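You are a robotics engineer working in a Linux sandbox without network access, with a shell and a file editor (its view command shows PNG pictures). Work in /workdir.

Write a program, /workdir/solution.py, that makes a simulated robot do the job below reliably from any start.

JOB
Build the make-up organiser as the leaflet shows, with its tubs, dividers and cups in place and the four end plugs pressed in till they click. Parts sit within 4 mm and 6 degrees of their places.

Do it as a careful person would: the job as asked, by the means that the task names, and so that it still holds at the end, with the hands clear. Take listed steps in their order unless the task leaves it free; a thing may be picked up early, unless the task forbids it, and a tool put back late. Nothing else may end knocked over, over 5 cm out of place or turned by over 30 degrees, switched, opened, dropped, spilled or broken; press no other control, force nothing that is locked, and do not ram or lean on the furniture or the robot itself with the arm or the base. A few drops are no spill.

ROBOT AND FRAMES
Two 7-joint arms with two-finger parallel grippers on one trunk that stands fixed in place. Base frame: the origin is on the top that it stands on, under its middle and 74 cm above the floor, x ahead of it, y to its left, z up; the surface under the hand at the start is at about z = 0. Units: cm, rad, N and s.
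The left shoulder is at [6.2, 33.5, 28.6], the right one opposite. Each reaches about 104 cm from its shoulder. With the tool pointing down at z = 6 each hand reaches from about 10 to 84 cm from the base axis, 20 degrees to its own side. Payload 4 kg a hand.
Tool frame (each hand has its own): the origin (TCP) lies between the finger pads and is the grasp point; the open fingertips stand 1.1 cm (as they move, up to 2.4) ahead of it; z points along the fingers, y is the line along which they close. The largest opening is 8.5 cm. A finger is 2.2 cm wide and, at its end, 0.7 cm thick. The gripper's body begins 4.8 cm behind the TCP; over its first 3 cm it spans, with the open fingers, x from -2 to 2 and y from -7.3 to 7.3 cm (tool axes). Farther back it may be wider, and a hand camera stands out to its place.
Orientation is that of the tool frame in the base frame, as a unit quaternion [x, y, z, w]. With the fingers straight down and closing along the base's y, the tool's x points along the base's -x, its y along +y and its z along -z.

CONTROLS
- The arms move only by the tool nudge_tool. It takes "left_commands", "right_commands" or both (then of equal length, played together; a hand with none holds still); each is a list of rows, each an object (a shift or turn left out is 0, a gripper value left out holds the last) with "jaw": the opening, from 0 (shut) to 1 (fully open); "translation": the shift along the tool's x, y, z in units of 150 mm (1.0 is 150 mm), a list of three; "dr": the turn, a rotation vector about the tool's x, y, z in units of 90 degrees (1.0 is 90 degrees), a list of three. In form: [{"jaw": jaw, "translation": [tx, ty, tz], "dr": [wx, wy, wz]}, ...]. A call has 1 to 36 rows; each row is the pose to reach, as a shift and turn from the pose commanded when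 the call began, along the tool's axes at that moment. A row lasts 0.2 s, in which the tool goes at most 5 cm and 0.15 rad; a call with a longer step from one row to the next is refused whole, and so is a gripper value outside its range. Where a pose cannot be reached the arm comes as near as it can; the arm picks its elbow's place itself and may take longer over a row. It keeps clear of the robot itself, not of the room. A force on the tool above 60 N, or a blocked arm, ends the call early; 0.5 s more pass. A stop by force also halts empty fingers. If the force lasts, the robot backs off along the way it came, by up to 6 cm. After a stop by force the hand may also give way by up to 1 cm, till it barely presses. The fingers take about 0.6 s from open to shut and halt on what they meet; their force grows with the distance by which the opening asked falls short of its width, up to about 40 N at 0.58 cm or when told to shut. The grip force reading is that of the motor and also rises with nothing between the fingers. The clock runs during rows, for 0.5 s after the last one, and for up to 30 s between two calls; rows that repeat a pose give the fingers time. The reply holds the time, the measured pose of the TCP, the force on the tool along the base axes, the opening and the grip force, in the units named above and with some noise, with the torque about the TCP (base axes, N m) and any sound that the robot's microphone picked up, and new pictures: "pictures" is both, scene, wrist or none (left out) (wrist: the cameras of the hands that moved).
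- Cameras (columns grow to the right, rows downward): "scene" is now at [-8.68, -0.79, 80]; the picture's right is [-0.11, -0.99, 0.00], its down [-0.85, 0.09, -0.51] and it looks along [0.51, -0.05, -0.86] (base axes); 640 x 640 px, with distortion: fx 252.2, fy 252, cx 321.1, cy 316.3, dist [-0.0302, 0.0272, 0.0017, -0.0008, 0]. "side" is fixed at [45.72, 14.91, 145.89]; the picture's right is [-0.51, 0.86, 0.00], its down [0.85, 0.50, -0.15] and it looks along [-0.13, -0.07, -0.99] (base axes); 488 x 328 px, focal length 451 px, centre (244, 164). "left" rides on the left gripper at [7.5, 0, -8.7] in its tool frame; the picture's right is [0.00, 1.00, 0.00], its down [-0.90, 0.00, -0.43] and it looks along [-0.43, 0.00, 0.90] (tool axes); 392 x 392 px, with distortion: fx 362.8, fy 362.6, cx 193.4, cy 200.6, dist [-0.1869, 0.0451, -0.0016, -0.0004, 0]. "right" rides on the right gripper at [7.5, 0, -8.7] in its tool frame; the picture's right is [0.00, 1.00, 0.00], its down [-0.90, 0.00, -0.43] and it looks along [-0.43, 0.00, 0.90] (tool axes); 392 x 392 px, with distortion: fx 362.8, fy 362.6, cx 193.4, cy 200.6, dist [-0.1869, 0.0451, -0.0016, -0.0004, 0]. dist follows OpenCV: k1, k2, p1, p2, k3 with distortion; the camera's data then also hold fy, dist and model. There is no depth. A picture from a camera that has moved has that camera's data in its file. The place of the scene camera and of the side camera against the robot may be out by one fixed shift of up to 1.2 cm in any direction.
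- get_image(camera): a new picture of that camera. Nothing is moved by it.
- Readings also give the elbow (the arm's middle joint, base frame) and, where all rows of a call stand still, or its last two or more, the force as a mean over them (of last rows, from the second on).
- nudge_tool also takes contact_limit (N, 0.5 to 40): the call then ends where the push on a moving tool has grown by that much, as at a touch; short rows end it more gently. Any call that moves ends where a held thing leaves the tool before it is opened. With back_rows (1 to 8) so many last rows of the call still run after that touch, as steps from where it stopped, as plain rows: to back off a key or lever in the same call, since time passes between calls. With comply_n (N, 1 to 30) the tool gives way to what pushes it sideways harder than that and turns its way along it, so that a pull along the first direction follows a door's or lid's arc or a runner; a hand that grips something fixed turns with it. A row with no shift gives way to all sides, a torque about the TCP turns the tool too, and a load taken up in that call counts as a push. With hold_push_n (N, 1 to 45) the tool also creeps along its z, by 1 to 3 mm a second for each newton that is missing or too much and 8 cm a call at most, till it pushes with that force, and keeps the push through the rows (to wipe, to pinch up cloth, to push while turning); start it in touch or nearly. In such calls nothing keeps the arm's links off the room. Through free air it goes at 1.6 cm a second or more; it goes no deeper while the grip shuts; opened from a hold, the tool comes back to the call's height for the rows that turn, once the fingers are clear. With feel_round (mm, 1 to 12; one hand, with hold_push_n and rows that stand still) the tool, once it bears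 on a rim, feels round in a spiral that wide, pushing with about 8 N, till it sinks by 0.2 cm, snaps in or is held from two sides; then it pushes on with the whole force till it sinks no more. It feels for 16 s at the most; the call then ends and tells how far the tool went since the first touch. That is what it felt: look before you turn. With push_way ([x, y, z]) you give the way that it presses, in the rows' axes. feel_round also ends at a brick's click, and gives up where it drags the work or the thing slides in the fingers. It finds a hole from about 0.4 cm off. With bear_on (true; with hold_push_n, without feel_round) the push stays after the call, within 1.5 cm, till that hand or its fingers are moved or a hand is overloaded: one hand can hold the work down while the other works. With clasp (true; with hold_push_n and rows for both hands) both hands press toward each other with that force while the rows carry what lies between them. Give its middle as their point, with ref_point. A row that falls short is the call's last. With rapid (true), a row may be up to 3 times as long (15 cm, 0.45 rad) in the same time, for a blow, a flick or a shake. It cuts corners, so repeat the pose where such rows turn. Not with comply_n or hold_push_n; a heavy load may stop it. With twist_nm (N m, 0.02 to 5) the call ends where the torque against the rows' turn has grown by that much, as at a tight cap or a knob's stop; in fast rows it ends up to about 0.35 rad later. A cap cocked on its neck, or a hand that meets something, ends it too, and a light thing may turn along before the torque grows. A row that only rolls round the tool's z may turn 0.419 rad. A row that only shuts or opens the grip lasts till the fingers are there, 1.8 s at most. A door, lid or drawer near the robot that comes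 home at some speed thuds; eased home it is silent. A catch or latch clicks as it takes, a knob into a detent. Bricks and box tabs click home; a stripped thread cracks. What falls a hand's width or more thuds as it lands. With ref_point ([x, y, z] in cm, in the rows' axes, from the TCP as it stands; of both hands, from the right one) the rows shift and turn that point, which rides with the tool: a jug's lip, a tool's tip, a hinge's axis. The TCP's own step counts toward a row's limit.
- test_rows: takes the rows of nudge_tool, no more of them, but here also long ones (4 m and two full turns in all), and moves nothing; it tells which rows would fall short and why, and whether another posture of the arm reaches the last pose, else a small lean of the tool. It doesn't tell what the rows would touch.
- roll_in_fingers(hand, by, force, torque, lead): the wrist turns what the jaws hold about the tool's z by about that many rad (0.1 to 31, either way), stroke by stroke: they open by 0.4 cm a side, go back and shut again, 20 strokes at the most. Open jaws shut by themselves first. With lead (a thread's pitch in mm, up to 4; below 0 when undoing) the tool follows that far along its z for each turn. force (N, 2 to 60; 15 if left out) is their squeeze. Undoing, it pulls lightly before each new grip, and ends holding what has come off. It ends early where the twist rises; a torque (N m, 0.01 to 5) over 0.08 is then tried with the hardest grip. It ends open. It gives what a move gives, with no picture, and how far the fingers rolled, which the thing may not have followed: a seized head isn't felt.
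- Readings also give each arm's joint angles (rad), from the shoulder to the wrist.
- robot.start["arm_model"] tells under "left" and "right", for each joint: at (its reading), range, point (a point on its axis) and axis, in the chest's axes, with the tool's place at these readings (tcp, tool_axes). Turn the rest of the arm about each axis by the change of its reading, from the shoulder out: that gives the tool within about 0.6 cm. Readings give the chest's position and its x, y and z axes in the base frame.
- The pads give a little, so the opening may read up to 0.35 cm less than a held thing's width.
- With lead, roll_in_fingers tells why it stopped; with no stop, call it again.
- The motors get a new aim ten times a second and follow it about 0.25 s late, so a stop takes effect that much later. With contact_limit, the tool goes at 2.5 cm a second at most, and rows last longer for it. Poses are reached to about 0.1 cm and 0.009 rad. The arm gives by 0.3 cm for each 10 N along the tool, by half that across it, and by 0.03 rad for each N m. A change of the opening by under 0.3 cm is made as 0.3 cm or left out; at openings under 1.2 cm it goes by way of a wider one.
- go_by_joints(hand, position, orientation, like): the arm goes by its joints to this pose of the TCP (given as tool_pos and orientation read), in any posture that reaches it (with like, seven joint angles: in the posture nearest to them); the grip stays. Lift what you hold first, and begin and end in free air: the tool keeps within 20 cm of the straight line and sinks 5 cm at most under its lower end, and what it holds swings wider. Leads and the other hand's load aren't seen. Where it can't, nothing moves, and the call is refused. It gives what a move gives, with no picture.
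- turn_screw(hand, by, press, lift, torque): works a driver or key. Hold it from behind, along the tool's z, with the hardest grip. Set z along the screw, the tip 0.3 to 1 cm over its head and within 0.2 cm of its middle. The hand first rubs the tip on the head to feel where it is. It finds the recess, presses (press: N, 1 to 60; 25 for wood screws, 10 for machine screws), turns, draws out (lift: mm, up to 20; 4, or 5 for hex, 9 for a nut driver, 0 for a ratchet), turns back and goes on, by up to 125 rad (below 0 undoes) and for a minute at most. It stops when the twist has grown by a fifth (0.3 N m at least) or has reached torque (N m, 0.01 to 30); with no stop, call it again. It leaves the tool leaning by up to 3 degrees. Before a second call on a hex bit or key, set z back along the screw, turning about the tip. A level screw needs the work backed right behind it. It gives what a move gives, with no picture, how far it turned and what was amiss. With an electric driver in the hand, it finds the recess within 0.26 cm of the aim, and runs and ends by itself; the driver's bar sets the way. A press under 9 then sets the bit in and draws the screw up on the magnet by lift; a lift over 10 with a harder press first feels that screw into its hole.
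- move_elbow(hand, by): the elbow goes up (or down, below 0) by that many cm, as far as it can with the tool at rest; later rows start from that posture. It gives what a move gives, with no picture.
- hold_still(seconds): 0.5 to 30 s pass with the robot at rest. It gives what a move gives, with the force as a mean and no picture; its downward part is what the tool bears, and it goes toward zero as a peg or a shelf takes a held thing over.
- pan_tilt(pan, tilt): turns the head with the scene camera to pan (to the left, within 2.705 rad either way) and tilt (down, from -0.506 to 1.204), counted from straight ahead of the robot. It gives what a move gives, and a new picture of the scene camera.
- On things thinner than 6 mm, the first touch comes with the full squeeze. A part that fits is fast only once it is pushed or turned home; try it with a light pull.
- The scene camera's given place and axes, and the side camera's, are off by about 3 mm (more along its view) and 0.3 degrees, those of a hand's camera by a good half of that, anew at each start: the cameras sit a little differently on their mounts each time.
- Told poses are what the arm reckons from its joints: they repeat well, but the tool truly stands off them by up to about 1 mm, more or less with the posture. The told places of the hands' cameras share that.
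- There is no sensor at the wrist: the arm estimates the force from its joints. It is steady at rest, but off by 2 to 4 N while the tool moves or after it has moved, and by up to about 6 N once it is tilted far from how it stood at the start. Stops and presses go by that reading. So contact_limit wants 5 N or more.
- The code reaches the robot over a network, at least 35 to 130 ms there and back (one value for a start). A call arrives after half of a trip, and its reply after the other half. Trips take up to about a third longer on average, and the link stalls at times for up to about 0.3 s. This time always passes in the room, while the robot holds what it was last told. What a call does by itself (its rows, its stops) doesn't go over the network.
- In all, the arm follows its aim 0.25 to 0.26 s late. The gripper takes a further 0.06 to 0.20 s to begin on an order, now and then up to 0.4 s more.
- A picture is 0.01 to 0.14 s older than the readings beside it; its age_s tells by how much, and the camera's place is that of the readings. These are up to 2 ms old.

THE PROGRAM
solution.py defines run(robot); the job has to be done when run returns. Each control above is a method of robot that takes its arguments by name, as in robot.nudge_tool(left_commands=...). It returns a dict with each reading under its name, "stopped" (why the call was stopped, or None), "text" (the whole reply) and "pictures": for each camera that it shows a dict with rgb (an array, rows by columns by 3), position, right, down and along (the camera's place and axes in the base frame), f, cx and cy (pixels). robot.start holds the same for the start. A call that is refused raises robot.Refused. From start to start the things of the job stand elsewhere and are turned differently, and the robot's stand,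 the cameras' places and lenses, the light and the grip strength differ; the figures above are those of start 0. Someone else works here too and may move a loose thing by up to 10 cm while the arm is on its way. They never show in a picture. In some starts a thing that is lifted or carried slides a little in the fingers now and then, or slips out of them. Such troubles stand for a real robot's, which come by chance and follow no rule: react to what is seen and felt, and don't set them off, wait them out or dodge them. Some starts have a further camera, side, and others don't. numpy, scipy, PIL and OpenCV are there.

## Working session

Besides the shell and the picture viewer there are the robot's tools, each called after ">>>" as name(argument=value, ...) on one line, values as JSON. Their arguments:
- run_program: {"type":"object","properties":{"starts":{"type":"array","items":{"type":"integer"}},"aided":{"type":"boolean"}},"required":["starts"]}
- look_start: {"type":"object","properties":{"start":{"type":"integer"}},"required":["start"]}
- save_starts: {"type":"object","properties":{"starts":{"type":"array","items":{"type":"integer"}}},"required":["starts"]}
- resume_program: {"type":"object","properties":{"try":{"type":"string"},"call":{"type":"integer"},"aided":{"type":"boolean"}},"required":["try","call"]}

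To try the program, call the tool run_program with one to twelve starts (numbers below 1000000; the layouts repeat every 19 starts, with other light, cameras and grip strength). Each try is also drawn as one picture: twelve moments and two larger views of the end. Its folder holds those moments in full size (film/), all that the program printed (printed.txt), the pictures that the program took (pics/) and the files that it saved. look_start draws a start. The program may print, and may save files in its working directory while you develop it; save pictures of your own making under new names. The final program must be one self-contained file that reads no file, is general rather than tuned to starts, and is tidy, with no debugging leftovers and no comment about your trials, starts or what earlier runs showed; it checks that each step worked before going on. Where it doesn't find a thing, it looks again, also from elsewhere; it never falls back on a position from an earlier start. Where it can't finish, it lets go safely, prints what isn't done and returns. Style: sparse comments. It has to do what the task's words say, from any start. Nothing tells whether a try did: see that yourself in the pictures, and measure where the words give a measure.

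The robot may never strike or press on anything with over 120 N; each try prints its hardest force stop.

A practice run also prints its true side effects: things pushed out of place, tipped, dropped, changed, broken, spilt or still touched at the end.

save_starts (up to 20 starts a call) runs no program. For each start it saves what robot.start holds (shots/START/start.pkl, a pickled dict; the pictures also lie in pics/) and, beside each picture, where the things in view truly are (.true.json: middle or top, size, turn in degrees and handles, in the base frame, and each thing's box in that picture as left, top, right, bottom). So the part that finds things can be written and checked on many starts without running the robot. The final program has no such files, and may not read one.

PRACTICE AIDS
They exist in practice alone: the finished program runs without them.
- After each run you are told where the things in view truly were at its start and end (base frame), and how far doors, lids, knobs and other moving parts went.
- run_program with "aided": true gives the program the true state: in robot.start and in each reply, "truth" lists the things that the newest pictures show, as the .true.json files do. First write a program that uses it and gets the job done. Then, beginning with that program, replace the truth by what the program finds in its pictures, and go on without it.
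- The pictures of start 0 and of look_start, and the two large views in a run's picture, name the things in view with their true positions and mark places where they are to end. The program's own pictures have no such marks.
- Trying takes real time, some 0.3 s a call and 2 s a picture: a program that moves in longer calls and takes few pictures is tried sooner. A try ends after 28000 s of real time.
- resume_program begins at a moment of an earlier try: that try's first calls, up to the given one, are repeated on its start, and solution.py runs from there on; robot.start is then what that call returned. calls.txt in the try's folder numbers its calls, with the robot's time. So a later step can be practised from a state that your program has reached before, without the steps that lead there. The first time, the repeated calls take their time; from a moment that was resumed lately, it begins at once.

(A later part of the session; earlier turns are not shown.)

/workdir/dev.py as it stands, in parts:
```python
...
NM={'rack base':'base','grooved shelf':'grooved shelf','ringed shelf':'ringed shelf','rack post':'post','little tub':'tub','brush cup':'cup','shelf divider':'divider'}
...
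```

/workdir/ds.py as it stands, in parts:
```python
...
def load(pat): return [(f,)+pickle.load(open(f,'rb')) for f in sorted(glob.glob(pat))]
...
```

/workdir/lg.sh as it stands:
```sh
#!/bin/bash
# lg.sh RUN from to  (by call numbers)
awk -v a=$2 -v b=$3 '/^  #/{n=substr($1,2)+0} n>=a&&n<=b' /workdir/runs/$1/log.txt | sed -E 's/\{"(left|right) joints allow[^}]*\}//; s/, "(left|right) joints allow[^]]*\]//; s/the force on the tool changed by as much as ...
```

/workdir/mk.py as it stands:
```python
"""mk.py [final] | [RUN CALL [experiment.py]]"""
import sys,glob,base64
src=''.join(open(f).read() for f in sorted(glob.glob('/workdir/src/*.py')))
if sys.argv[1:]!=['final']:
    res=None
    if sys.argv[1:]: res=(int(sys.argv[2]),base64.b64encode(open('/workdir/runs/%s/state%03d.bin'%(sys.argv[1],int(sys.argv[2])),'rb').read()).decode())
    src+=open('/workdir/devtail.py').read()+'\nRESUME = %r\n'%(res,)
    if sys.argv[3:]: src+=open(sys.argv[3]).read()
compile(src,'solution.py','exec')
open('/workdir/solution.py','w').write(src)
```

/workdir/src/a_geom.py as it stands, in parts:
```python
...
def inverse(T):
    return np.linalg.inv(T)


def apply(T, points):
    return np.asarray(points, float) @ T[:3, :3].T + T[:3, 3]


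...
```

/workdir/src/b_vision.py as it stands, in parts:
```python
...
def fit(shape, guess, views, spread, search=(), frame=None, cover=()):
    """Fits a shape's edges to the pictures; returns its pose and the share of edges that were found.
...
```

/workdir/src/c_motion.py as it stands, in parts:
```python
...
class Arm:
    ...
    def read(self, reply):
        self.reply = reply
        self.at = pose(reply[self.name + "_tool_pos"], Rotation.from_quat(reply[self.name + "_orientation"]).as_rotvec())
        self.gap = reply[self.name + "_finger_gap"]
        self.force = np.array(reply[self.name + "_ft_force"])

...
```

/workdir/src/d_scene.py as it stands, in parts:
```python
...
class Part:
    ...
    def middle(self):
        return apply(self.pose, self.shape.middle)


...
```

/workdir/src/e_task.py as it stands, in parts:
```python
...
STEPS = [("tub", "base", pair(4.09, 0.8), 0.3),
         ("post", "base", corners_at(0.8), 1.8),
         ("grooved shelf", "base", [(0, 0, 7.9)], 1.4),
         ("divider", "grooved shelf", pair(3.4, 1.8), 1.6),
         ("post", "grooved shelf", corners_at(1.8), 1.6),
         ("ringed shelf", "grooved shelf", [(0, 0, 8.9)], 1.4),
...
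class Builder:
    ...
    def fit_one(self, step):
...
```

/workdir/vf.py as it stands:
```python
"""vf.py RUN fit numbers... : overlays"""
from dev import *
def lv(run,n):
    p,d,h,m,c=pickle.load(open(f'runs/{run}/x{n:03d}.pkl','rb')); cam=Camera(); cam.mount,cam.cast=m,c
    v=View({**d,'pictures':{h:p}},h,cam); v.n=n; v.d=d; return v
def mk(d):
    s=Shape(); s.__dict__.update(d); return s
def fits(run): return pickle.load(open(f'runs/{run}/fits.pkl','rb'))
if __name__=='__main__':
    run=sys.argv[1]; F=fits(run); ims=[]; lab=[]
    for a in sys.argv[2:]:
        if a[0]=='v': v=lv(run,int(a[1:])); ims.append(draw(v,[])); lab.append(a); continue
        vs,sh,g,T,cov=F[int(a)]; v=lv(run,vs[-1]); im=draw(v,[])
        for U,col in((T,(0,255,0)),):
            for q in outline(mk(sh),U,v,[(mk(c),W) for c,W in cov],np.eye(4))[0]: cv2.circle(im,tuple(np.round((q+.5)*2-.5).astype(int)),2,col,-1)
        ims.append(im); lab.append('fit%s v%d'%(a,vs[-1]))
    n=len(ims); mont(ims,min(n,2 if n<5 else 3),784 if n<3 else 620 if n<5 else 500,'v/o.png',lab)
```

```bash
cd /workdir && ./lg.sh 011_start0 100 115 220; echo; ./lg.sh 011_start1 175 200 220
```

```text
 #100 347/455s l n33 at [21.77 -14.96 11.66] F [2. 1. -2.] gap 1.60 
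 fit34 check_grip v[100] d [.02 .02 -.06] r [-.3 .6 .1] s .62 at [21.34 -15.01 3.58]
 fit35 check_stack v[100] d [.05 .08 -. ] r [. . .3] s .58 at [30.35 -8.28 -. ]
 #101 352/463s l n21 {lim10} at [21.76 -14.93 8.92] F [2. . -2.] gap 1.60 {"row 21: touch"}
 touch [-.11 -.02 .03]
 #102 354/465s l n5 {'hold_push_n': 10} at [21.77 -14.96 8.91] F [1. 2. 9.] gap 1.60 
 pushed [-.13 -.06 .03]
 #103 356/468s l n3 at [21.76 -14.95 8.91] F [3. -. -2.] gap 2.96 
 #104 357/470s l n5 at [21.78 -14.89 12.09] F [1. 1. -2.] gap 2.96 
 #105 359/472s l n6 at [23.47 -15.07 15.56] F [2. 1. -2.] gap 8.51 
 fit36 check_stack v[105] d [-.05 -.11 .01] r [. . -.6] s .68 at [30.3 -8.38 .01]
 fit37 inspect v[105] d [-.05 . -.04] r [.1 -. . ] s .67 at [21.19 -14.86 .78]
 seated [-.05 .02 -.04] .6707043587959807
== grooved shelf after call 105
 job left grooved shelf [51.54 29.69 .31] tilt 0 seat (0, 0, 7.9)
 #106 368/479s l n36 at [27.2 -8.88 20.06] F [. -. -3.] gap 8.51 
 #107 369/481s l n5 at [27.29 -8.81 20.07] F [. 1. -3.] gap 8.51 
 fit38 check_stack v[107] d [.02 . -. ] r [. . .2] s .75 at [30.33 -8.38 -. ]
 #108 377/488s l n36 at [55.31 28.89 20.81] F [1. . -2.] gap 8.51 
 locate [-.06 -.14 -.07] [51.48 29.55 .24] .75
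 #109 380/492s l n11 at [52.69 35.66 7.4 ] F [2. 1. -1.] gap 1.60 
 locate [-.03 -.02 -.03] [51.45 29.53 .2 ] .7
 #110 383/494s l n8 {lim8} at [52.69 35.58 4.77] F [2. 1. -2.] gap 1.60 
 #111 384/497s l n3 at [52.72 35.56 4.78] F [2. 1. -2.] gap .36 
 #112 386/499s l n4 at [52.75 35.57 7.03] F [1. 1. -3.] gap .36 
 #113 387/501s l n36 at [51.39 32.6 15.72] F [2. 1. -1.] gap .00 {'row 7: the held thing left the tool; the commanded pose is now the measured one'}
Traceback (most recent call last):
 File "solution.py", line 1306, in run
 _run(Dev.robot)
 ~~~~^^^^^^^^^^^
 File "solution.py", line 1224, in run
 builder.build()
 ~~~~~~~~~~~~~^^
 File "solution.py", line 1202, in build
 self.fit_one(step)
 ~~~~~~~~~~~~^^^^^^
 File "solution.py", line 1285, in _fo
 save_state(self); say('== %s after call %d' % (step[0], Dev.calls)); return _fit_one(self, step)
 ~~~~~~~~^^^^^^^^^^^^
 File "solution.py", line 1211, in fit_one
 self.place(arm, seat, turn)
 ~~~~~~~~~~^^^^^^^^^^^^^^^^^
 File "solution.py", line 1147, in place
 target = self.align(arm, seat, turn, .25 if seat.kind == "tub" else .6)
 File "solution.py", line 1136, in align
 view = self.travel(arm, hover, look=True) if far else arm.move(hover, look=True, step=.6)
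 ~~~~~~~~~~~^^^^^^^^^^^^^^^^^^^^^^^
 File "solution.py", line 1031, in travel
 return arm.go(path, gap, look)
 ~~~~~~^^^^^^^^^^^^^^^^^
 File "solution.py", line 809, in go
 if not self.follow(path, gap, look):
 ~~~~~~~~~~~^^^^^^^^^^^^^^^^^
 File "solution.py", line 803, in follow
 if not self.call(part, gap, **options, **({"pictures": "wrist"} if look and not path else {})):
 ~~~~~~~~~^^^^^^^^^^^^^^^^^^^^^^^^^^^^^^^^^^^^^^^^^^^^^^^^^^^^^^^^^^^^^^^^^^^^^^^^^^^^^^
 File "solution.py", line 792, in call
 raise Trouble("the part slipped out of the fingers")
<run_path>.Trouble: the part slipped out of the fingers


 #175 578/737s r n20 {lim10} at [46.52 .34 18.08] F [-1. -1. .] gap 1.56 {"row 20: touch"}
 touch [.03 -.02 .08]
 #176 580/741s r n5 {'hold_push_n': 10} at [46.5 .35 18.05] F [-1. -2. 9.] gap 1.56 
 pushed [.03 -.04 .05]
 #177 582/744s r n3 at [46.5 .35 18.07] F [-1. -2. -1.] gap 2.97 
 #178 583/746s r n5 at [46.37 .36 21.26] F [-. -1. -.] gap 2.97 
 #179 585/748s r n6 at [45.9 1.63 24.43] F [-. -1. -.] gap 8.49 
 fit52 check_stack v[179] d [.01 -. . ] r [-. . -.1] s .65 at [40.42 9.1 7.9 ]
 fit53 inspect v[179] d [-.01 -.01 . ] r [. .3 . ] s .69 at [46.58 -.18 9.69]
 seated [-. .03 . ] .6877168626097726
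== ringed shelf after call 179
 job right ringed shelf [40.78 -25.57 .5 ] tilt 15 seat (0, 0, 8.9)
 #180 592/755s r n31 at [41.97 1.37 26.67] F [1. 1. -1.] gap 8.49 
 #181 595/758s r n12 at [41.26 1.28 26.9 ] F [. -1. -1.] gap 8.49 
 fit54 check_stack v[181] d [.04 .08 . ] r [-. -. .3] s .64 at [40.46 9.18 7.9 ]
 #182 602/764s r n30 at [40.88 -16.47 20.27] F [-1. -1. 1.] gap 8.49 
 #183 604/766s r n8 at [40.83 -17.7 19.61] F [-1. -. -1.] gap 8.49 
 locate [-.07 -.07 -.03] [40.71 -25.64 .47] .78
 #184 608/770s r n10 at [47.13 -25.2 7.64] F [-1. -1. -1.] gap 1.61 
 locate [.01 -.01 .03] [40.72 -25.65 .5 ] .75
 #185 610/772s r n8 {lim8} at [47.08 -25.14 5.02] F [-. -1. -1.] gap 1.61 
 #186 612/775s r n3 at [47.16 -25.2 5.01] F [-. -1. -.] gap .37 
 #187 614/778s r n4 at [47.09 -25.24 7.26] F [-1. -1. -2.] gap .37 
 #188 620/788s r n30 at [35.09 5.85 23.6 ] F [. . -2.] gap .37 
 #189 622/792s r n8 at [34.13 8.1 23.6 ] F [. -. -3.] gap .37 
 fit55 check_grip v[189] d [.01 .05 -.03] r [-.3 -.1 -.1] s .69 at [40.42 9.14 19.05]
 #190 627/801s r n18 {lim10} at [34.23 8.2 21.28] F [-. -. 4.] gap .37 
 touch [.05 -.1 -.01]
 #191 628/805s r n5 {'hold_push_n': 10} at [34.25 8.25 21.27] F [-1. -. 9.] gap .37 
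 pushed [.09 -.13 . ]
 #192 631/810s r n3 at [34.24 8.24 21.3 ] F [-. -. -2.] gap 1.61 
 #193 632/811s r n3 at [34.21 8.14 23.08] F [1. . -1.] gap 1.61 
 #194 635/814s r n11 at [41.15 1.32 35.76] F [-1. . -2.] gap 8.51 
 fit56 check_stack v[194] d [-.01 -.03 -. ] r [. -. .] s .62 at [40.46 9.15 7.9 ]
 fit57 inspect v[194] d [.02 .04 -.04] r [. -.2 -.1] s .82 at [40.49 9.18 16.76]
 seated [.04 -.03 -.04] .8247412687884295
== plug after call 194
 job right plug [16.87 -9.16 -.04] tilt 15 seat (-9.8, 5.3, 2.2)
 #195 643/822s r n32 at [16.54 -9.63 13. ] F [-. -1. -.] gap 8.51 
 locate [-.07 .02 .01] [16.79 -9.13 -.03] .76
 #196 646/826s r n9 at [16.97 -8.73 6.28] F [. -1. 1.] gap 3.75 
 locate [. . .01] [16.79 -9.13 -.01] .28
Traceback (most recent call last):
 File "solution.py", line 1306, in run
 _run(Dev.robot)
 ~~~~^^^^^^^^^^^
 File "solution.py", line 1224, in run
 builder.build()
 ~~~~~~~~~~~~~^^
 File "solution.py", line 1202, in build
 self.fit_one(step)
 ~~~~~~~~~~~~^^^^^^
 File "solution.py", line 1285, in _fo
 save_state(self); say('== %s after call %d' % (step[0], Dev.calls)); return _fit_one(self, step)
 ~~~~~~~~^^^^^^^^^^^^
 File "solution.py", line 1210, in fit_one
 self.pick(arm, part, grasp)
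 ~~~~~~~~~^^^^^^^^^^^^^^^^^^
 File "solution.py", line 1101, in pick
 self.locate(part, views, .4)
 ~~~~~~~~~~~^^^^^^^^^^^^^^^^^^
 File "solution.py", line 1093, in locate
 raise Trouble(f"the {part.kind} isn't where it was")
<run_path>.Trouble: the plug isn't where it was
```

```bash
cd /workdir && python3 - <<'E'
from vf import *
for n in (23,27,30,34,35,39):
    v=lv('011_start2',n)
    print(n, v.tool[:3,3], [ {k:t[k] for k in t if k not in('box','boxes')} for t in v.d['truth'] if ('tub' in t['name'] or 'base' in t['name']) and abs(t['centre'][1]-v.tool[1,3])<12])
E
python3 vf.py 011_start2 1 2 3 9
```

```text
23 [23.26 57.47  8.13] [{'name': 'little tub', 'centre': [22.9, 54.0, 2.5], 'size': [7.2, 9.0, 4.0], 'yaw': -91.0, 'tilt': 0, 'foot_top_z': [0.5, 4.5]}]
27 [36.29 12.69  6.25] [{'name': 'rack base', 'centre': [29.7, 9.1, 1.3], 'size': [22.0, 13.1, 2.6], 'yaw': 32.0, 'tilt': 0, 'foot_top_z': [0.0, 2.6]}, {'name': 'little tub', 'centre': [33.2, 11.3, 3.2], 'size': [7.2, 9.0, 4.0], 'yaw': -148.0, 'tilt': 1, 'foot_top_z': [1.1, 5.3]}]
30 [36.05 12.81  5.9 ] [{'name': 'rack base', 'centre': [29.6, 9.1, 1.3], 'size': [22.0, 13.1, 2.6], 'yaw': 32.0, 'tilt': 0, 'foot_top_z': [0.0, 2.6]}, {'name': 'little tub', 'centre': [32.9, 11.3, 2.9], 'size': [7.2, 9.0, 4.0], 'yaw': -148.0, 'tilt': 1, 'foot_top_z': [0.8, 4.9]}]
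34 [36.01 13.21  6.02] [{'name': 'rack base', 'centre': [29.3, 9.5, 1.3], 'size': [22.0, 13.1, 2.6], 'yaw': 32.0, 'tilt': 0, 'foot_top_z': [0.0, 2.6]}, {'name': 'little tub', 'centre': [32.9, 11.7, 3.1], 'size': [7.2, 9.0, 4.0], 'yaw': -148.0, 'tilt': 1, 'foot_top_z': [1.0, 5.2]}]
35 [35.86 13.09  6.52] [{'name': 'rack base', 'centre': [29.3, 9.5, 1.3], 'size': [22.0, 13.1, 2.6], 'yaw': 32.0, 'tilt': 0, 'foot_top_z': [0.0, 2.6]}, {'name': 'little tub', 'centre': [32.8, 11.5, 3.5], 'size': [7.2, 9.0, 4.0], 'yaw': -146.0, 'tilt': 2, 'foot_top_z': [1.4, 5.7]}]
39 [35.72 13.35  6.1 ] [{'name': 'rack base', 'centre': [29.2, 9.6, 1.3], 'size': [22.0, 13.1, 2.6], 'yaw': 32.0, 'tilt': 0, 'foot_top_z': [0.0, 2.6]}, {'name': 'little tub', 'centre': [32.7, 11.8, 3.1], 'size': [7.2, 9.0, 4.0], 'yaw': -147.0, 'tilt': 1, 'foot_top_z': [1.0, 5.2]}]
```

View /workdir/v/o.png

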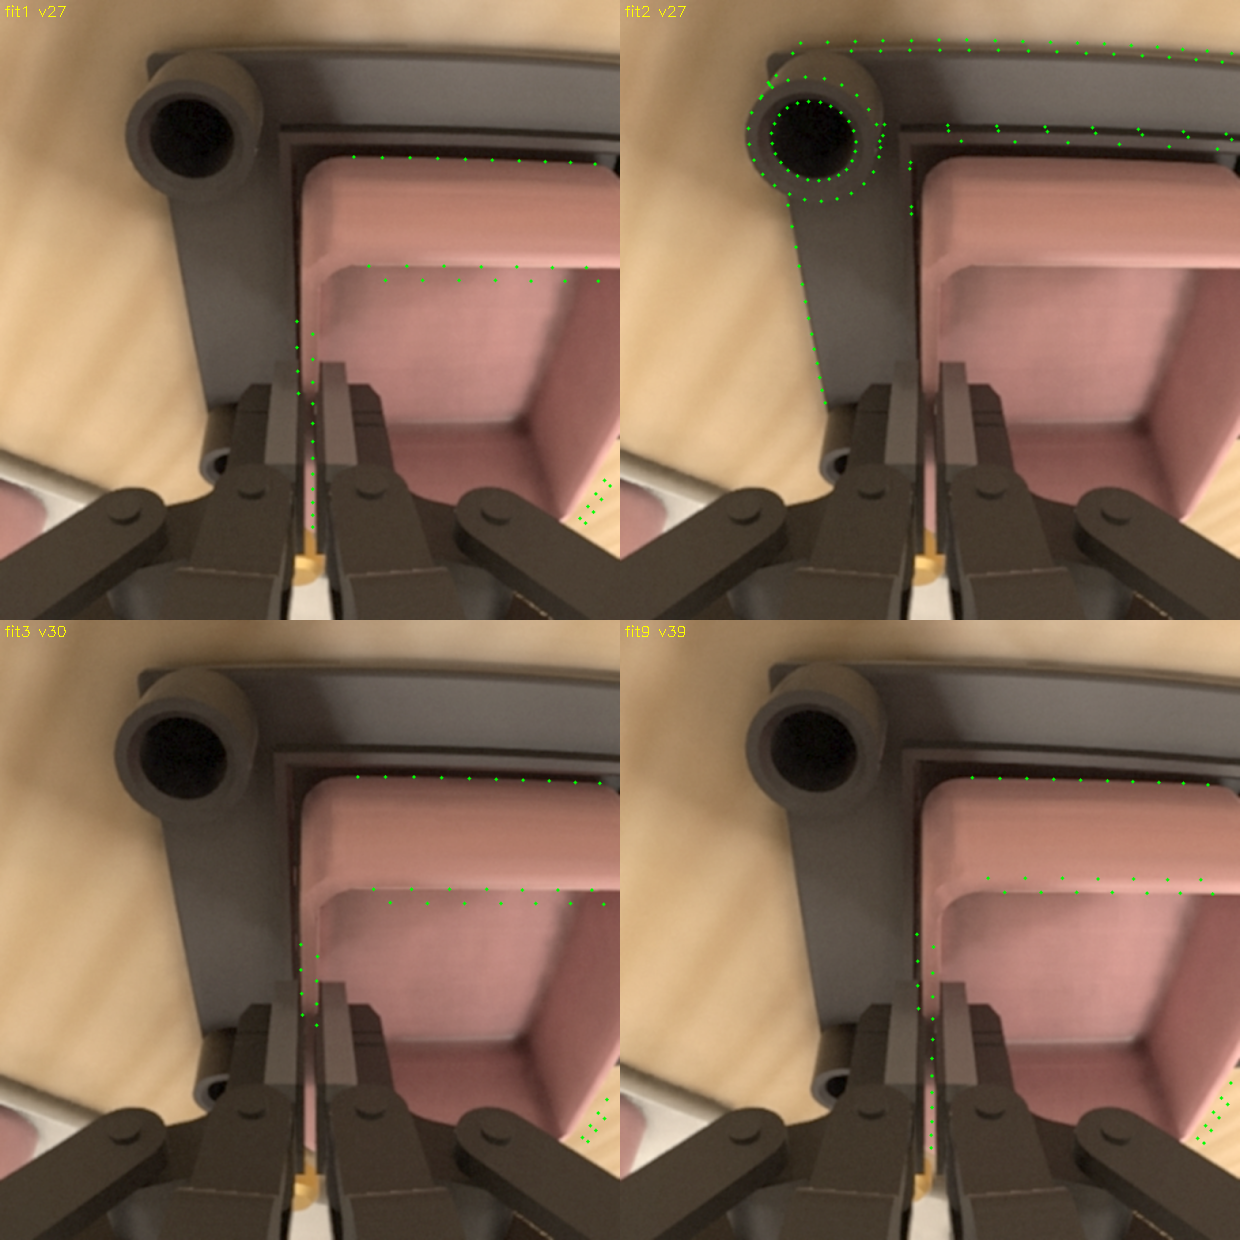

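```bash
cd /workdir && python3 vf.py 011_start1 v195 v196 55 v181; ./lg.sh 011_start0 20 62 150 | grep -v locate; grep -B6 "left the" runs/008_start0/log.txt | cut -c1-170 | head -12
```

```text
 #20 90/100s r n36 at [30.34 -3.42 21.14] F [. . 2.] gap 8.51 
 #21 92/103s r n12 at [30.38 -.46 18.55] F [1. 1. .] gap 8.51 
 fit0 check_stack v[21] d [-.04 .07 -. ] r [. . .1] s .75 at [31.6 -8.13 -. ]
 #22 98/109s r n24 at [29.84 -46.84 13.72] F [2. 4. 2.] gap 8.51 
 #23 101/112s r n8 at [29.48 -50.31 8.34] F [1. 1. 2.] gap 1.52 
 #24 104/114s r n10 {lim8} at [29.54 -50.31 4.93] F [. 2. 1.] gap 1.52 
 #25 105/117s r n3 at [29.54 -50.31 4.93] F [1. 2. 1.] gap .29 
 #26 106/120s r n4 at [29.51 -50.31 7.17] F [. 1. -.] gap .29 
 #27 114/130s r n35 at [39.15 -6.43 6.36] F [1. 2. 2.] gap .29 
 fit1 check_grip v[27] d [.23 .09 . ] r [.1 .7 -.1] s .48 at [35.81 -7.28 1.88]
 fit2 check_stack v[27] d [. -.21 -. ] r [-. . .2] s .75 at [31.61 -8.34 -. ]
 #28 115/132s r n3 at [39.12 -6.75 6.42] F [1. 2. 1.] gap .29 
 fit3 check_grip v[28] d [.09 .05 .05] r [-.5 -.1 .7] s .53 at [35.84 -7.53 1.84]
 fit4 check_stack v[28] d [-.01 .02 -. ] r [-. . -.1] s .74 at [31.6 -8.32 -. ]
 #29 118/136s r n11 {lim10} at [39.11 -6.79 5.99] F [1. 2. 2.] gap .29 {"row 8: touch"}
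 touch [.17 -.07 .65]
 #30 119/138s r n5 {'hold_push_n': 10} at [39.18 -6.76 5.99] F [. 1. 8.] gap .29 
 pushed [.24 -.04 .65]
 #31 121/141s r n4 at [39.02 -6.85 6.04] F [5. 2. 1.] gap .32 
 fit5 check_grip v[31] d [-.03 .22 .01] r [.2 .3 -.4] s .59 at [35.9 -7.63 1.51]
 fit6 check_stack v[31] d [-. . -.] r [-. . .2] s .73 at [31.6 -8.32 -. ]
 #32 123/145s r n10 {lim10} at [38.79 -6.7 5.98] F [3. 1. 2.] gap .29 {"row 7: touch"}
 touch [.06 .04 .66]
 #33 124/147s r n5 {'hold_push_n': 10} at [38.78 -6.69 5.97] F [4. 2. 9.] gap .29 
 pushed [.07 .06 .64]
 #34 141/177s r n5 {'hold_push_n': 14, 'feel_round': 3} at [38.22 -6.97 5.6 ] F [3. . 9.] gap .29 {'the right tool went since the first touch': [-.57,
 felt [-.55 -.17 .28]
 #35 142/180s r n5 at [38.63 -6.78 6.09] F [-1. 1. -1.] gap .29 
 fit7 check_grip v[35] d [-.09 .01 .01] r [.2 -.6 -.4] s .74 at [35.51 -7.78 1.61]
 fit8 check_stack v[35] d [-.29 -.23 -. ] r [-. . -.4] s .41 at [31.31 -8.54 -. ]
 #36 144/182s r n4 at [38.38 -6.97 6.57] F [1. 1. -1.] gap .29 
 fit9 check_grip v[36] d [-. . .] r [. -.1 . ] s .74 at [35.3 -7.83 2.04]
 fit10 check_stack v[36] d [-.04 -.17 . ] r [. . .6] s .51 at [31.26 -8.71 . ]
 #37 146/186s r n11 {lim10} at [38.32 -6.99 5.62] F [-. . 3.] gap .29 {"row 10: touch"}
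 touch [-.01 .07 .29]
 #38 148/188s r n5 {'hold_push_n': 10} at [38.32 -6.96 5.6 ] F [-1. . 9.] gap .29 
 pushed [-.02 .08 .28]
 #39 165/218s r n5 {'hold_push_n': 14, 'feel_round': 3} at [38.24 -6.99 5.52] F [-3. -2. 8.] gap .32 {'the right tool went since the first touch': [-.
 felt [-.12 .14 .2 ]
 #40 166/221s r n5 at [38.52 -6.97 6.19] F [1. 1. -1.] gap .29 
 fit11 check_grip v[40] d [.07 .02 .03] r [-.2 -.3 -.2] s .73 at [35.47 -7.77 1.59]
 fit12 check_stack v[40] d [-.3 -.24 . ] r [. -. 1.1] s .69 at [30.96 -8.96 . ]
 #41 167/223s r n3 at [38.18 -7.11 6.25] F [1. 2. -1.] gap .29 
 fit13 check_grip v[41] d [-.01 -. .01] r [. -. .] s .77 at [35.14 -7.97 1.64]
 fit14 check_stack v[41] d [-.1 .11 -. ] r [-. . -.7] s .73 at [30.86 -8.85 -. ]
 #42 170/226s r n11 {lim10} at [38.15 -7.06 5.6 ] F [2. 1. 2.] gap .29 {"row 8: touch"}
 touch [.25 .15 .2 ]
 #43 171/229s r n5 {'hold_push_n': 10} at [38.17 -7.05 5.56] F [2. -1. 8.] gap .32 
 pushed [.28 .21 .15]
 #44 188/259s r n5 {'hold_push_n': 14, 'feel_round': 3} at [37.74 -7.09 5.38] F [2. -1. 10.] gap .29 {'the right tool went since the first touch': [-.
 felt [-.15 .33 -.03]
 #45 190/261s r n3 at [37.74 -7.09 5.37] F [. . 1.] gap 1.60 
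 #46 191/262s r n4 at [37.57 -7.03 8.23] F [. 1. .] gap 1.60 
 #47 193/265s r n7 at [34.69 -7.63 13.6 ] F [2. . -1.] gap 8.51 
 fit15 check_stack v[47] d [-.54 .39 -. ] r [. . -3.3] s .81 at [30.32 -8.45 -. ]
 fit16 inspect v[47] d [.03 -.03 .05] r [.7 -.2 -.1] s .80 at [34.41 -7.92 .84]
 seated [.03 -.01 .05] .7967331717868266
== tub after call 47
 job left tub [30.18 33.74 .55] tilt 15 seat (-4.09, 0, .8)
 #48 199/270s r n24 at [27.68 -41.91 36.67] F [-. 3. .] gap 8.51 
 #49 204/275s l n22 at [37.84 -7.45 18.68] F [-. 1. -2.] gap 8.51 
 fit17 check_stack v[49] d [.02 .1 -.01] r [. -. -.1] s .76 at [30.34 -8.35 -.01]
 #50 209/280s l n20 at [30.15 34.24 13.81] F [. -. -2.] gap 8.51 
 #51 212/283s l n8 at [34.45 33.8 8.33] F [2. . -2.] gap 1.56 
 #52 214/285s l n10 {lim8} at [34.5 33.79 4.98] F [1. 1. -1.] gap 1.56 
 #53 216/288s l n3 at [34.49 33.78 4.97] F [1. 1. -1.] gap .29 
 #54 217/290s l n4 at [34.54 33.82 7.18] F [2. -. -3.] gap .29 
 #55 225/300s l n36 at [26.89 -13.14 7.28] F [2. -1. -2.] gap .29 
 #56 226/302s l n3 at [26.93 -13.17 6.53] F [1. 1. -1.] gap .29 
 fit18 check_grip v[56] d [-.01 -.03 -.03] r [-.1 -.1 .4] s .59 at [26.08 -8.87 2.06]
 fit19 check_stack v[56] d [-. .04 . ] r [-. -. -.1] s .57 at [30.34 -8.31 . ]
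 #57 229/306s l n11 {lim10} at [26.93 -13.26 5.28] F [2. 1. 6.] gap .29 
 touch [-.21 -.1 .01]
 #58 231/309s l n5 {'hold_push_n': 10} at [26.93 -13.26 5.27] F [2. 2. 9.] gap .29 
 pushed [-.23 -.1 .01]
 #59 232/310s l n3 at [26.92 -13.24 5.27] F [2. . -1.] gap 1.60 
 #60 234/311s l n4 at [26.88 -13.17 7.9 ] F [2. 1. -2.] gap 1.60 
 #61 236/314s l n8 at [26.74 -8.68 13.92] F [2. 2. -1.] gap 8.51 
 fit20 check_stack v[61] d [-.02 -.06 -.01] r [. -. -.2] s .82 at [30.32 -8.37 -.01]
 fit21 inspect v[61] d [-.05 -.04 .06] r [-.1 .7 -.5] s .85 at [26.19 -8.92 .86]
 seated [-.07 -.04 .06] .8519250040721971
== post after call 61
 job left post [33.13 22.32 .51] tilt 15 seat (9.8, 5.3, .8)
 #62 241/319s l n15 at [33.08 22.26 15.53] F [2. -. -2.] gap 8.51 
    fit88 locate v[134] d [-0.07  0.04 -0.06] r [ 0. -0.  0.] s 0.78 at [ 26.98 -39.93   0.46]
  #135 422/513s nudge r n7  at [ 27.22 -40.51  12.76] F [0. 1. 1.] gap 2.93 {"right joints allow a turn about the tool's z of": [4.189, -5.236]}
    fit89 locate v[134, 135] d [-0.01 -0.03  0.05] r [-0.  0.  0.] s 0.73 at [ 26.97 -39.96   0.51]
  #136 425/516s nudge r n12 {'contact_limit': 8} at [ 27.27 -40.52   8.83] F [ 0. -1.  1.] gap 2.93 {"right joints allow a turn about the tool's z of": [4.189, -5.236]}
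  #137 427/518s nudge r n3  at [ 27.28 -40.53   8.83] F [ 0. -1.  1.] gap 1.56 {"right joints allow a turn about the tool's z of": [4.189, -5.236]}
  #138 428/520s nudge r n5  at [ 27.22 -40.5   11.35] F [-1.  1. -2.] gap 1.56 {"right joints allow a turn about the tool's z of": [4.189, -5.236]}
  #139 431/524s nudge r n20  at [ 24.44 -23.58  18.89] F [-1. -0.  1.] gap 0.00 {'stopped': 'stopped in row 11 (right hand): the held thing left the tool; the commanded p
```

View /workdir/v/o.png

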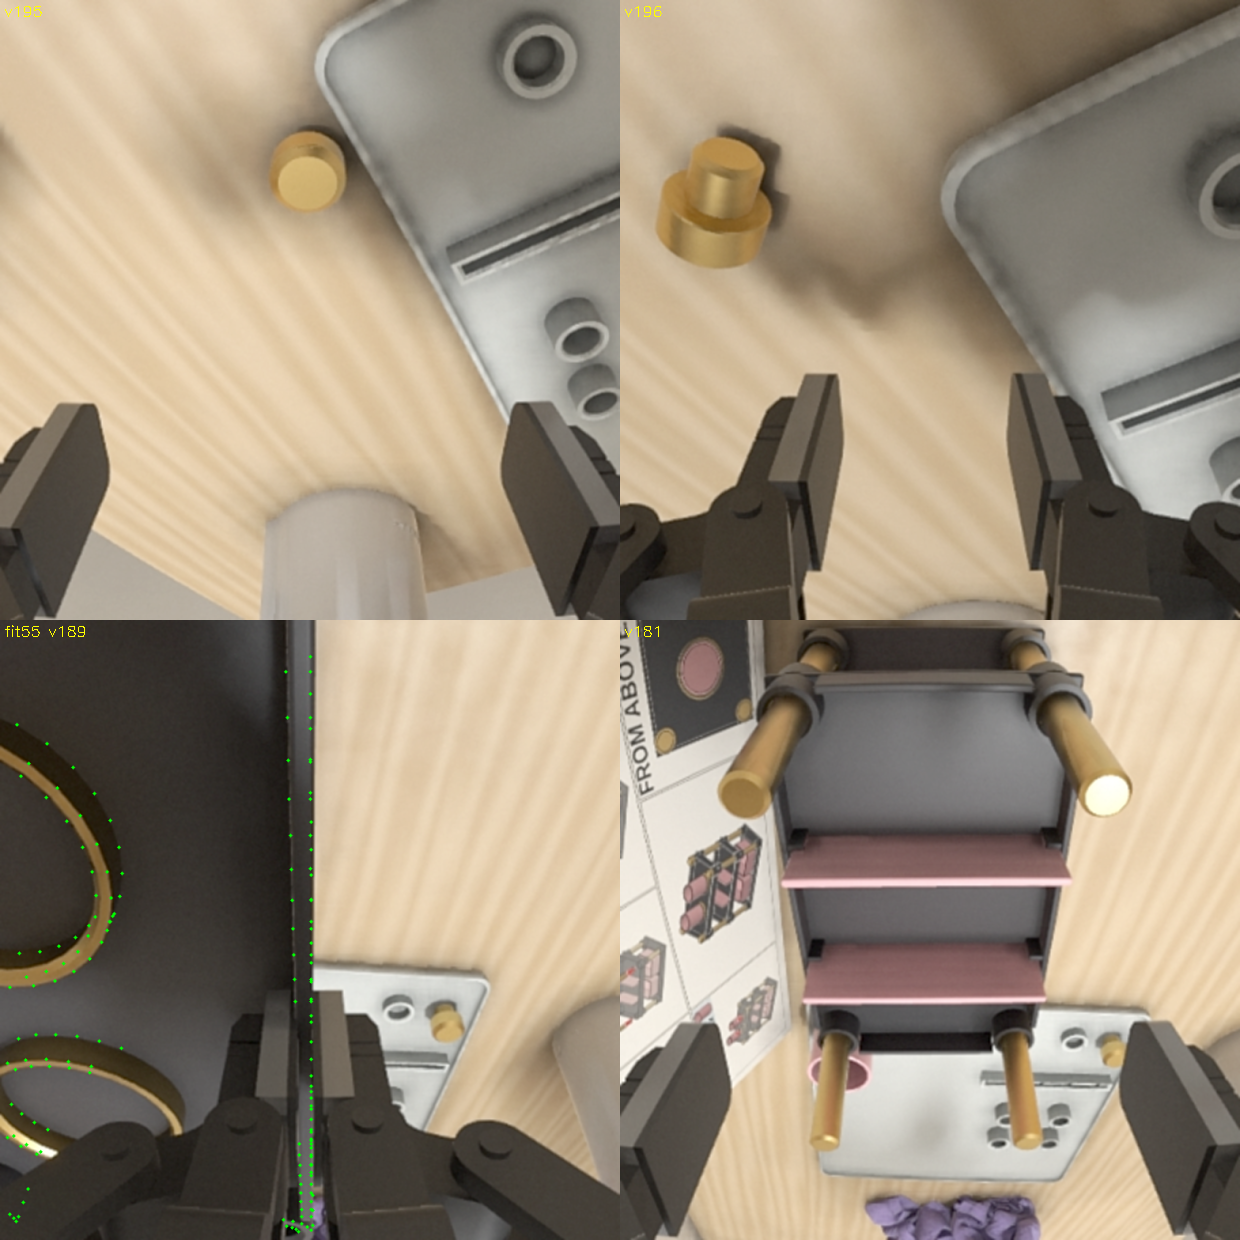

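```bash
cd /workdir && cat > sl.py <<'E'
from vf import *
for run in sys.argv[1:]:
    print(run); last=None
    L=open(f'runs/{run}/log.txt').read()
    idx=[int(m) for m in re.findall(r'fit(\d+) check_grip',L)]
    F=fits(run); o=''
    for i in idx:
        vs,sh,g,T,cov=F[i]; sh=mk(sh); p,d,h=pickle.load(open(f'runs/{run}/x{vs[-1]:03d}.pkl','rb'))[:3]
        m=apply(g,sh.middle); size=np.ptp(sh.corners,axis=0)
        c=[t for t in d.get('truth',[]) if t['name'] in NM and np.linalg.norm(np.array(t['centre'])-m)<2.5]
        if not c: continue
        t=min(c,key=lambda t:np.linalg.norm(np.array(t['centre'])-m))
        o+=' | v%d %s %s t%d fit %s'%(vs[-1],NM[t['name']][:3],(np.array(t['centre'])-m).round(1),t['tilt'],(np.array(t['centre'])-apply(T,sh.middle)).round(1))
    print(re.sub(r' +',' ',re.sub(r'\b0\.','.',o)))
E
python3 sl.py 008_start0 011_start0 011_start1 011_start2
```

```text
008_start0
 | v25 tub [.1 .3 .2] t0 fit [-.1 .4 .2] | v26 tub [-.1 .3 .3] t0 fit [-.1 .3 .3] | v36 tub [ .5 -.1 .5] t0 fit [.6 .2 .5] | v37 tub [.6 .1 .5] t1 fit [.6 .2 .5] | v46 pos [ .2 -. . ] t1 fit [ .1 -. . ] | v47 pos [ .1 -.1 -. ] t1 fit [ .1 -. -.1] | v56 pos [.2 . .1] t1 fit [ .2 . -. ] | v57 pos [ .1 -.1 . ] t0 fit [ .1 -.1 -. ] | v66 pos [ . -.1 -. ] t0 fit [ .1 -.1 -. ] | v67 pos [ .1 -. -. ] t0 fit [ .1 -. -. ] | v76 pos [.1 . . ] t1 fit [ .1 -. . ] | v77 pos [ .1 -.1 -. ] t1 fit [ . -.1 -. ] | v87 gro [ .1 -. -.7] t1 fit [ . -. -.7] | v88 gro [-. -. -.7] t1 fit [ .2 . -.7] | v98 div [. . .] t0 fit [ . -.1 . ] | v99 div [ . -.1 -. ] t0 fit [ . -.1 -. ] | v119 pos [ . -.2 . ] t1 fit [ . -. -.] | v120 pos [ .1 -. .1] t1 fit [ . -. .] | v129 pos [ .1 -. .1] t0 fit [.1 . . ] | v130 pos [.1 .1 . ] t1 fit [.1 .1 . ]
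011_start0
 | v27 tub [ . .1 -.5] t1 fit [-. -.1 -.5] | v28 tub [ . -.2 -.4] t2 fit [-. -.3 -.3] | v31 tub [ . -.3 -.4] t3 fit [-.2 -.2 -.4] | v35 tub [-.2 -.2 -.2] t1 fit [-.2 -. -.2] | v36 tub [-.3 -.1 -.2] t1 fit [-.3 -.1 -.2] | v40 tub [-.2 -.1 -.1] t1 fit [-.3 -.1 -.1] | v41 tub [-.2 -.1 -.1] t1 fit [-.2 -.1 -.1] | v56 tub [ .1 -. -. ] t1 fit [ .1 -. -. ] | v67 pos [ .1 -.1 .1] t0 fit [ .1 -.1 . ] | v78 pos [ .1 -.1 -. ] t0 fit [ .1 -.1 -.1] | v89 pos [ . -.2 -.1] t0 fit [ . -.1 -.1] | v100 pos [ .2 -.1 . ] t1 fit [ .1 -.1 -. ]
011_start1
 | v29 tub [-.1 -. . ] t0 fit [-.1 .1 . ] | v46 tub [ .1 -.1 .1] t1 fit [ .1 -. . ] | v58 pos [ .2 -.1 -. ] t1 fit [ .2 -.1 -. ] | v69 pos [ .1 -. . ] t0 fit [ .1 -. . ] | v82 pos [ .2 -.1 . ] t1 fit [ .2 -.1 . ] | v94 pos [-. -.1 -. ] t0 fit [ .1 -.1 -. ] | v107 gro [.3 . . ] t1 fit [.3 . .1] | v118 div [ .2 . -. ] t0 fit [ .2 -. -. ] | v141 pos [-. -.1 . ] t1 fit [-. -. .] | v152 pos [-.1 .2 -. ] t0 fit [-.1 .1 -.1] | v163 pos [-.1 -.1 . ] t0 fit [-. . -.] | v174 pos [ . .1 -.1] t1 fit [-. .1 -.1] | v189 rin [-.1 -. -.1] t1 fit [-. -. -.1]
011_start2
 | v27 tub [ .1 .1 -.7] t1 fit [-.1 .2 -.6] | v30 tub [-.2 .1 -.6] t1 fit [-.1 .2 -.6] | v34 tub [-.1 .1 -.5] t1 fit [-.1 .1 -.4] | v35 tub [-.1 .1 -.5] t2 fit [-.1 .1 -.5] | v39 tub [-.1 .2 -.5] t1 fit [-.1 .1 -.5]
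```

```bash
cd /workdir && cat > ex2.py <<'E'

def experiment(b):
    gone = min((p for p in b.scene.loose if p.kind == 'plug'), key=lambda p: np.hypot(*(p.middle[:2] - (16.8, -9.1))))
    b.scene.loose.remove(gone)
    for i in range(3):
        b.fit_one(STEPS[6])
    for i in range(2):
        b.fit_one(STEPS[7])
E
python3 mk.py 011_start1 194 ex2.py; head -3 runs/011_start1/calls.txt; sed -n 193,197p runs/011_start1/calls.txt | cut -c1-150
```

```text
1 1.5 s nudge_tool
2 2.7 s nudge_tool
3 10.0 s go_by_joints
193 632.0 s nudge_tool
194 634.9 s nudge_tool
195 643.0 s nudge_tool
196 646.4 s nudge_tool
```

>>> resume_program(try="011_start1", call=194, aided=true)

```text
start 1: the program ran to its end; ended at 678 s after 15 calls; force stops 0; side effects: mr plug1 is still touched; picture: runs/012_start1/film.png
truly, at the start (base frame, cm): rack base middle [40.4, 9.2, 1.3], turned -84.0 degrees; grooved shelf middle [40.7, 46.5, 2.2], turned -90.0 degrees; ringed shelf middle [40.7, -25.5, 2.2], turned -90.0 degrees; rack post middle [23.2, 42.3, 4.8], turned -90.0 degrees; rack post middle [23.2, 47.1, 4.8], turned -90.0 degrees; rack post middle [28.8, 42.3, 4.8], turned -90.0 degrees; rack post middle [28.8, 47.1, 4.8], turned -90.0 degrees; little tub middle [26.0, 53.7, 2.5], turned -90.0 degrees; brush cup middle [45.2, 29.4, 3.5], turned 176.0 degrees; shelf divider middle [26.0, 36.5, 2.6], turned -90.0 degrees; rack post middle [23.2, -21.3, 4.8], turned -90.0 degrees; rack post middle [23.2, -26.1, 4.8], turned -90.0 degrees; rack post middle [28.8, -21.3, 4.8], turned -90.0 degrees; rack post middle [28.8, -26.1, 4.8], turned -90.0 degrees; little tub middle [26.0, -32.7, 2.5], turned -90.0 degrees; brush cup middle [43.5, -9.3,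 3.5], turned -90.0 degrees
truly, at the end (base frame, cm): rack base middle [40.4, 9.2, 1.3], turned -85.0 degrees; grooved shelf middle [40.4, 9.2, 9.6], turned -85.0 degrees; ringed shelf middle [40.5, 9.2, 18.5], turned 95.0 degrees; rack post middle [46.6, -0.1, 5.1], turned 93.0 degrees; rack post middle [36.1, -1.1, 5.0], turned 110.0 degrees; rack post middle [44.7, 19.4, 5.0], turned 140.0 degrees; rack post middle [34.2, 18.4, 5.0], turned 127.0 degrees; little tub middle [40.9, 5.1, 2.8], turned 96.0 degrees; brush cup middle [45.2, 29.4, 3.5], turned 176.0 degrees; shelf divider middle [40.2, 12.6, 11.8], turned -85.0 degrees; rack post middle [36.1, -1.1, 13.9], turned 156.0 degrees; rack post middle [46.6, -0.1, 14.0], turned 5.0 degrees; rack post middle [34.3, 18.4, 13.9], turned 141.0 degrees; rack post middle [44.8, 19.4, 13.9], turned 66.0 degrees; little tub middle [40.0, 13.3, 2.8], turned 95.0 degrees; brush cup middle [43.5, -9.3, 3.5], turned -90.0 degrees
urn _fit_one(self, step)
                                                                                ~~~~~~~~^^^^^^^^^^^^
  File "solution.py", line 1214, in fit_one
    self.press(arm, part)
    ~~~~~~~~~~^^^^^^^^^^^
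  File "solution.py", line 1190, in press
    self.note("press", force, (inverse(tool) @ arm.at)[:3, 3], self.arms[0].reply["text"].split("head pan")[1][28:] if arm is self.arms[0] else arm.reply["text"].split("head pan")[1][28:])
                                                               ~~~~~~~~~~~~~~~~~~~~~~~~~~~~~~~~~~~~~~~~~~~~^^^
IndexError: list index out of range

calls 209 real 58 s
```

```bash
cd /workdir; ./lg.sh 012_start1 194 210 200 | head -30; python3 - <<'E'
s=open('/workdir/src/e_task.py').read()
import re
i=s.index('            self.note("press", force'); j=s.index('\n',i)
s=s[:i]+'            self.note("press", force, (inverse(tool) @ arm.at)[:3, 3], [l for l in arm.reply["text"].split("\\n") if not l.startswith(("left", "right", "chest", "head", "t:"))])'+s[j:]
open('/workdir/src/e_task.py','w').write(s)
E
python3 mk.py 011_start1 194 ex2.py
```

```text
 #195 641/6s r n21 at [27.98 -41.97 37.09] F [. . .] gap 8.51 
 #196 646/10s l n21 at [36.14 27.25 14.1 ] F [-1. 1. 2.] gap 8.49 
 locate [-.13 -.4 -. ] [34.82 24.75 -.02] .7
 #197 649/14s l n16 at [35.25 25.57 6.26] F [-2. . -.] gap 3.84 
 locate [. -.02 .01] [34.82 24.73 -.01] .68
 #198 652/16s l n7 {lim8} at [35.3 25.56 3.9 ] F [. -. 2.] gap 3.84 
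 #199 653/18s l n3 at [35.29 25.57 3.9 ] F [. -. 2.] gap 2.48 
 #200 655/20s l n4 at [35.29 25.58 6.16] F [-1. -. .] gap 2.48 
 #201 659/26s l n20 at [34.7 19.16 25.01] F [-1. 1. .] gap 2.48 
 fit0 check_grip v[201] d [-.06 -.01 .04] r [-. -.4 . ] s .58 at [34.26 18.23 21.09]
 fit1 check_stack v[201] d [-.24 -.06 -.01] r [-. -. -.4] s .71 at [40.23 9.08 16.79]
 #202 663/35s l n17 {lim10} at [34.6 19.25 23.44] F [-1. . 2.] gap 2.48 {"row 14: touch"}
 touch [-.05 -.1 .51]
 #203 664/39s l n5 {'hold_push_n': 10} at [34.59 19.27 23.39] F [-1. . 9.] gap 2.48 
 pushed [-.02 -.09 .46]
 #204 667/44s l n3 at [34.58 19.29 23.44] F [-. . -1.] gap 3.84 
 #205 668/45s l n3 at [34.52 19.23 25.12] F [-1. . -.] gap 3.84 
 #206 670/46s l n6 at [33.61 17.18 28.22] F [-. -1. 2.] gap 8.49 
 fit2 check_stack v[206] d [.03 . -.01] r [. -. -.1] s .78 at [40.25 9.09 16.79]
 fit3 inspect v[206] d [-.01 .01 .53] r [-.3 .4 . ] s .77 at [34.09 18.38 19.54]
 seated [.01 .02 .53] .7693964420906252
 #207 673/49s l n8 at [34.16 18.35 25.89] F [-1. 1. .] gap .00 
 #208 676/53s l n13 {lim6} at [34.21 18.37 24.41] F [-1. -1. 2.] gap .00 {"row 10: touch"}
 #209 678/57s l n5 {'hold_push_n': 10} at [34.24 18.38 24.32] F [-1. -1. 10.] gap .00 
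Traceback (most recent call last):
 File "solution.py", line 1304, in run
 (globals().get('experiment') or Builder.build)(b)
 ~~~~~~~~~~~~~~~~~~~~~~~~~~~~~~~~~~~~~~~~~~~~~~^^^
 File "solution.py", line 1318, in experiment
 b.fit_one(STEPS[6])
```

>>> resume_program(try="011_start1", call=194, aided=true)

```text
start 1: the program ran to its end; ended at 837 s after 74 calls; force stops 0; side effects: none; picture: runs/013_start1/film.png
truly, at the start (base frame, cm): rack base middle [40.4, 9.2, 1.3], turned -84.0 degrees; grooved shelf middle [40.7, 46.5, 2.2], turned -90.0 degrees; ringed shelf middle [40.7, -25.5, 2.2], turned -90.0 degrees; rack post middle [23.2, 42.3, 4.8], turned -90.0 degrees; rack post middle [23.2, 47.1, 4.8], turned -90.0 degrees; rack post middle [28.8, 42.3, 4.8], turned -90.0 degrees; rack post middle [28.8, 47.1, 4.8], turned -90.0 degrees; little tub middle [26.0, 53.7, 2.5], turned -90.0 degrees; brush cup middle [45.2, 29.4, 3.5], turned 176.0 degrees; shelf divider middle [26.0, 36.5, 2.6], turned -90.0 degrees; rack post middle [23.2, -21.3, 4.8], turned -90.0 degrees; rack post middle [23.2, -26.1, 4.8], turned -90.0 degrees; rack post middle [28.8, -21.3, 4.8], turned -90.0 degrees; rack post middle [28.8, -26.1, 4.8], turned -90.0 degrees; little tub middle [26.0, -32.7, 2.5], turned -90.0 degrees; brush cup middle [43.5, -9.3, 3.5], turned -90.0 degrees
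truly, at the end (base frame, cm): rack base middle [40.4, 9.2, 1.3], turned -85.0 degrees; grooved shelf middle [40.4, 9.2, 9.6], turned -85.0 degrees; ringed shelf middle [40.5, 9.2, 18.5], turned 95.0 degrees; rack post middle [36.1, -1.1, 5.1], turned 110.0 degrees; rack post middle [44.7, 19.4, 5.1], turned 140.0 degrees; rack post middle [34.2, 18.4, 5.1], turned 128.0 degrees; little tub middle [40.9, 5.1, 2.8], turned 96.0 degrees; brush cup middle [44.7, 35.4, 3.5], turned 176.0 degrees; shelf divider middle [40.2, 12.6, 11.8], turned -85.0 degrees; rack post middle [36.1, -1.1, 13.9], turned 156.0 degrees; rack post middle [34.2, 18.4, 13.9], turned 141.0 degrees; little tub middle [40.0, 13.3, 2.8], turned 95.0 degrees; brush cup middle [40.1, 13.4, 21.6], turned 125.0 degrees; shelf divider middle [40.7, 5.8, 11.8], turned -85.0 degrees; end plug middle [46.7, -0.1, 20.2], turned 113.0 degrees; end plug middle [34.3, 18.5, 20.2], turned -153.0 degrees
 "solution.py", line 1285, in _fo
    save_state(self); say('== %s after call %d' % (step[0], Dev.calls)); return _fit_one(self, step)
                                                                                ~~~~~~~~^^^^^^^^^^^^
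  File "solution.py", line 1210, in fit_one
    self.pick(arm, part, grasp)
    ~~~~~~~~~^^^^^^^^^^^^^^^^^^
  File "solution.py", line 1101, in pick
    self.locate(part, views, 0.4)
    ~~~~~~~~~~~^^^^^^^^^^^^^^^^^^
  File "solution.py", line 1093, in locate
    raise Trouble(f"the {part.kind} isn't where it was")
<run_path>.Trouble: the cup isn't where it was

calls 268 real 415 s
```

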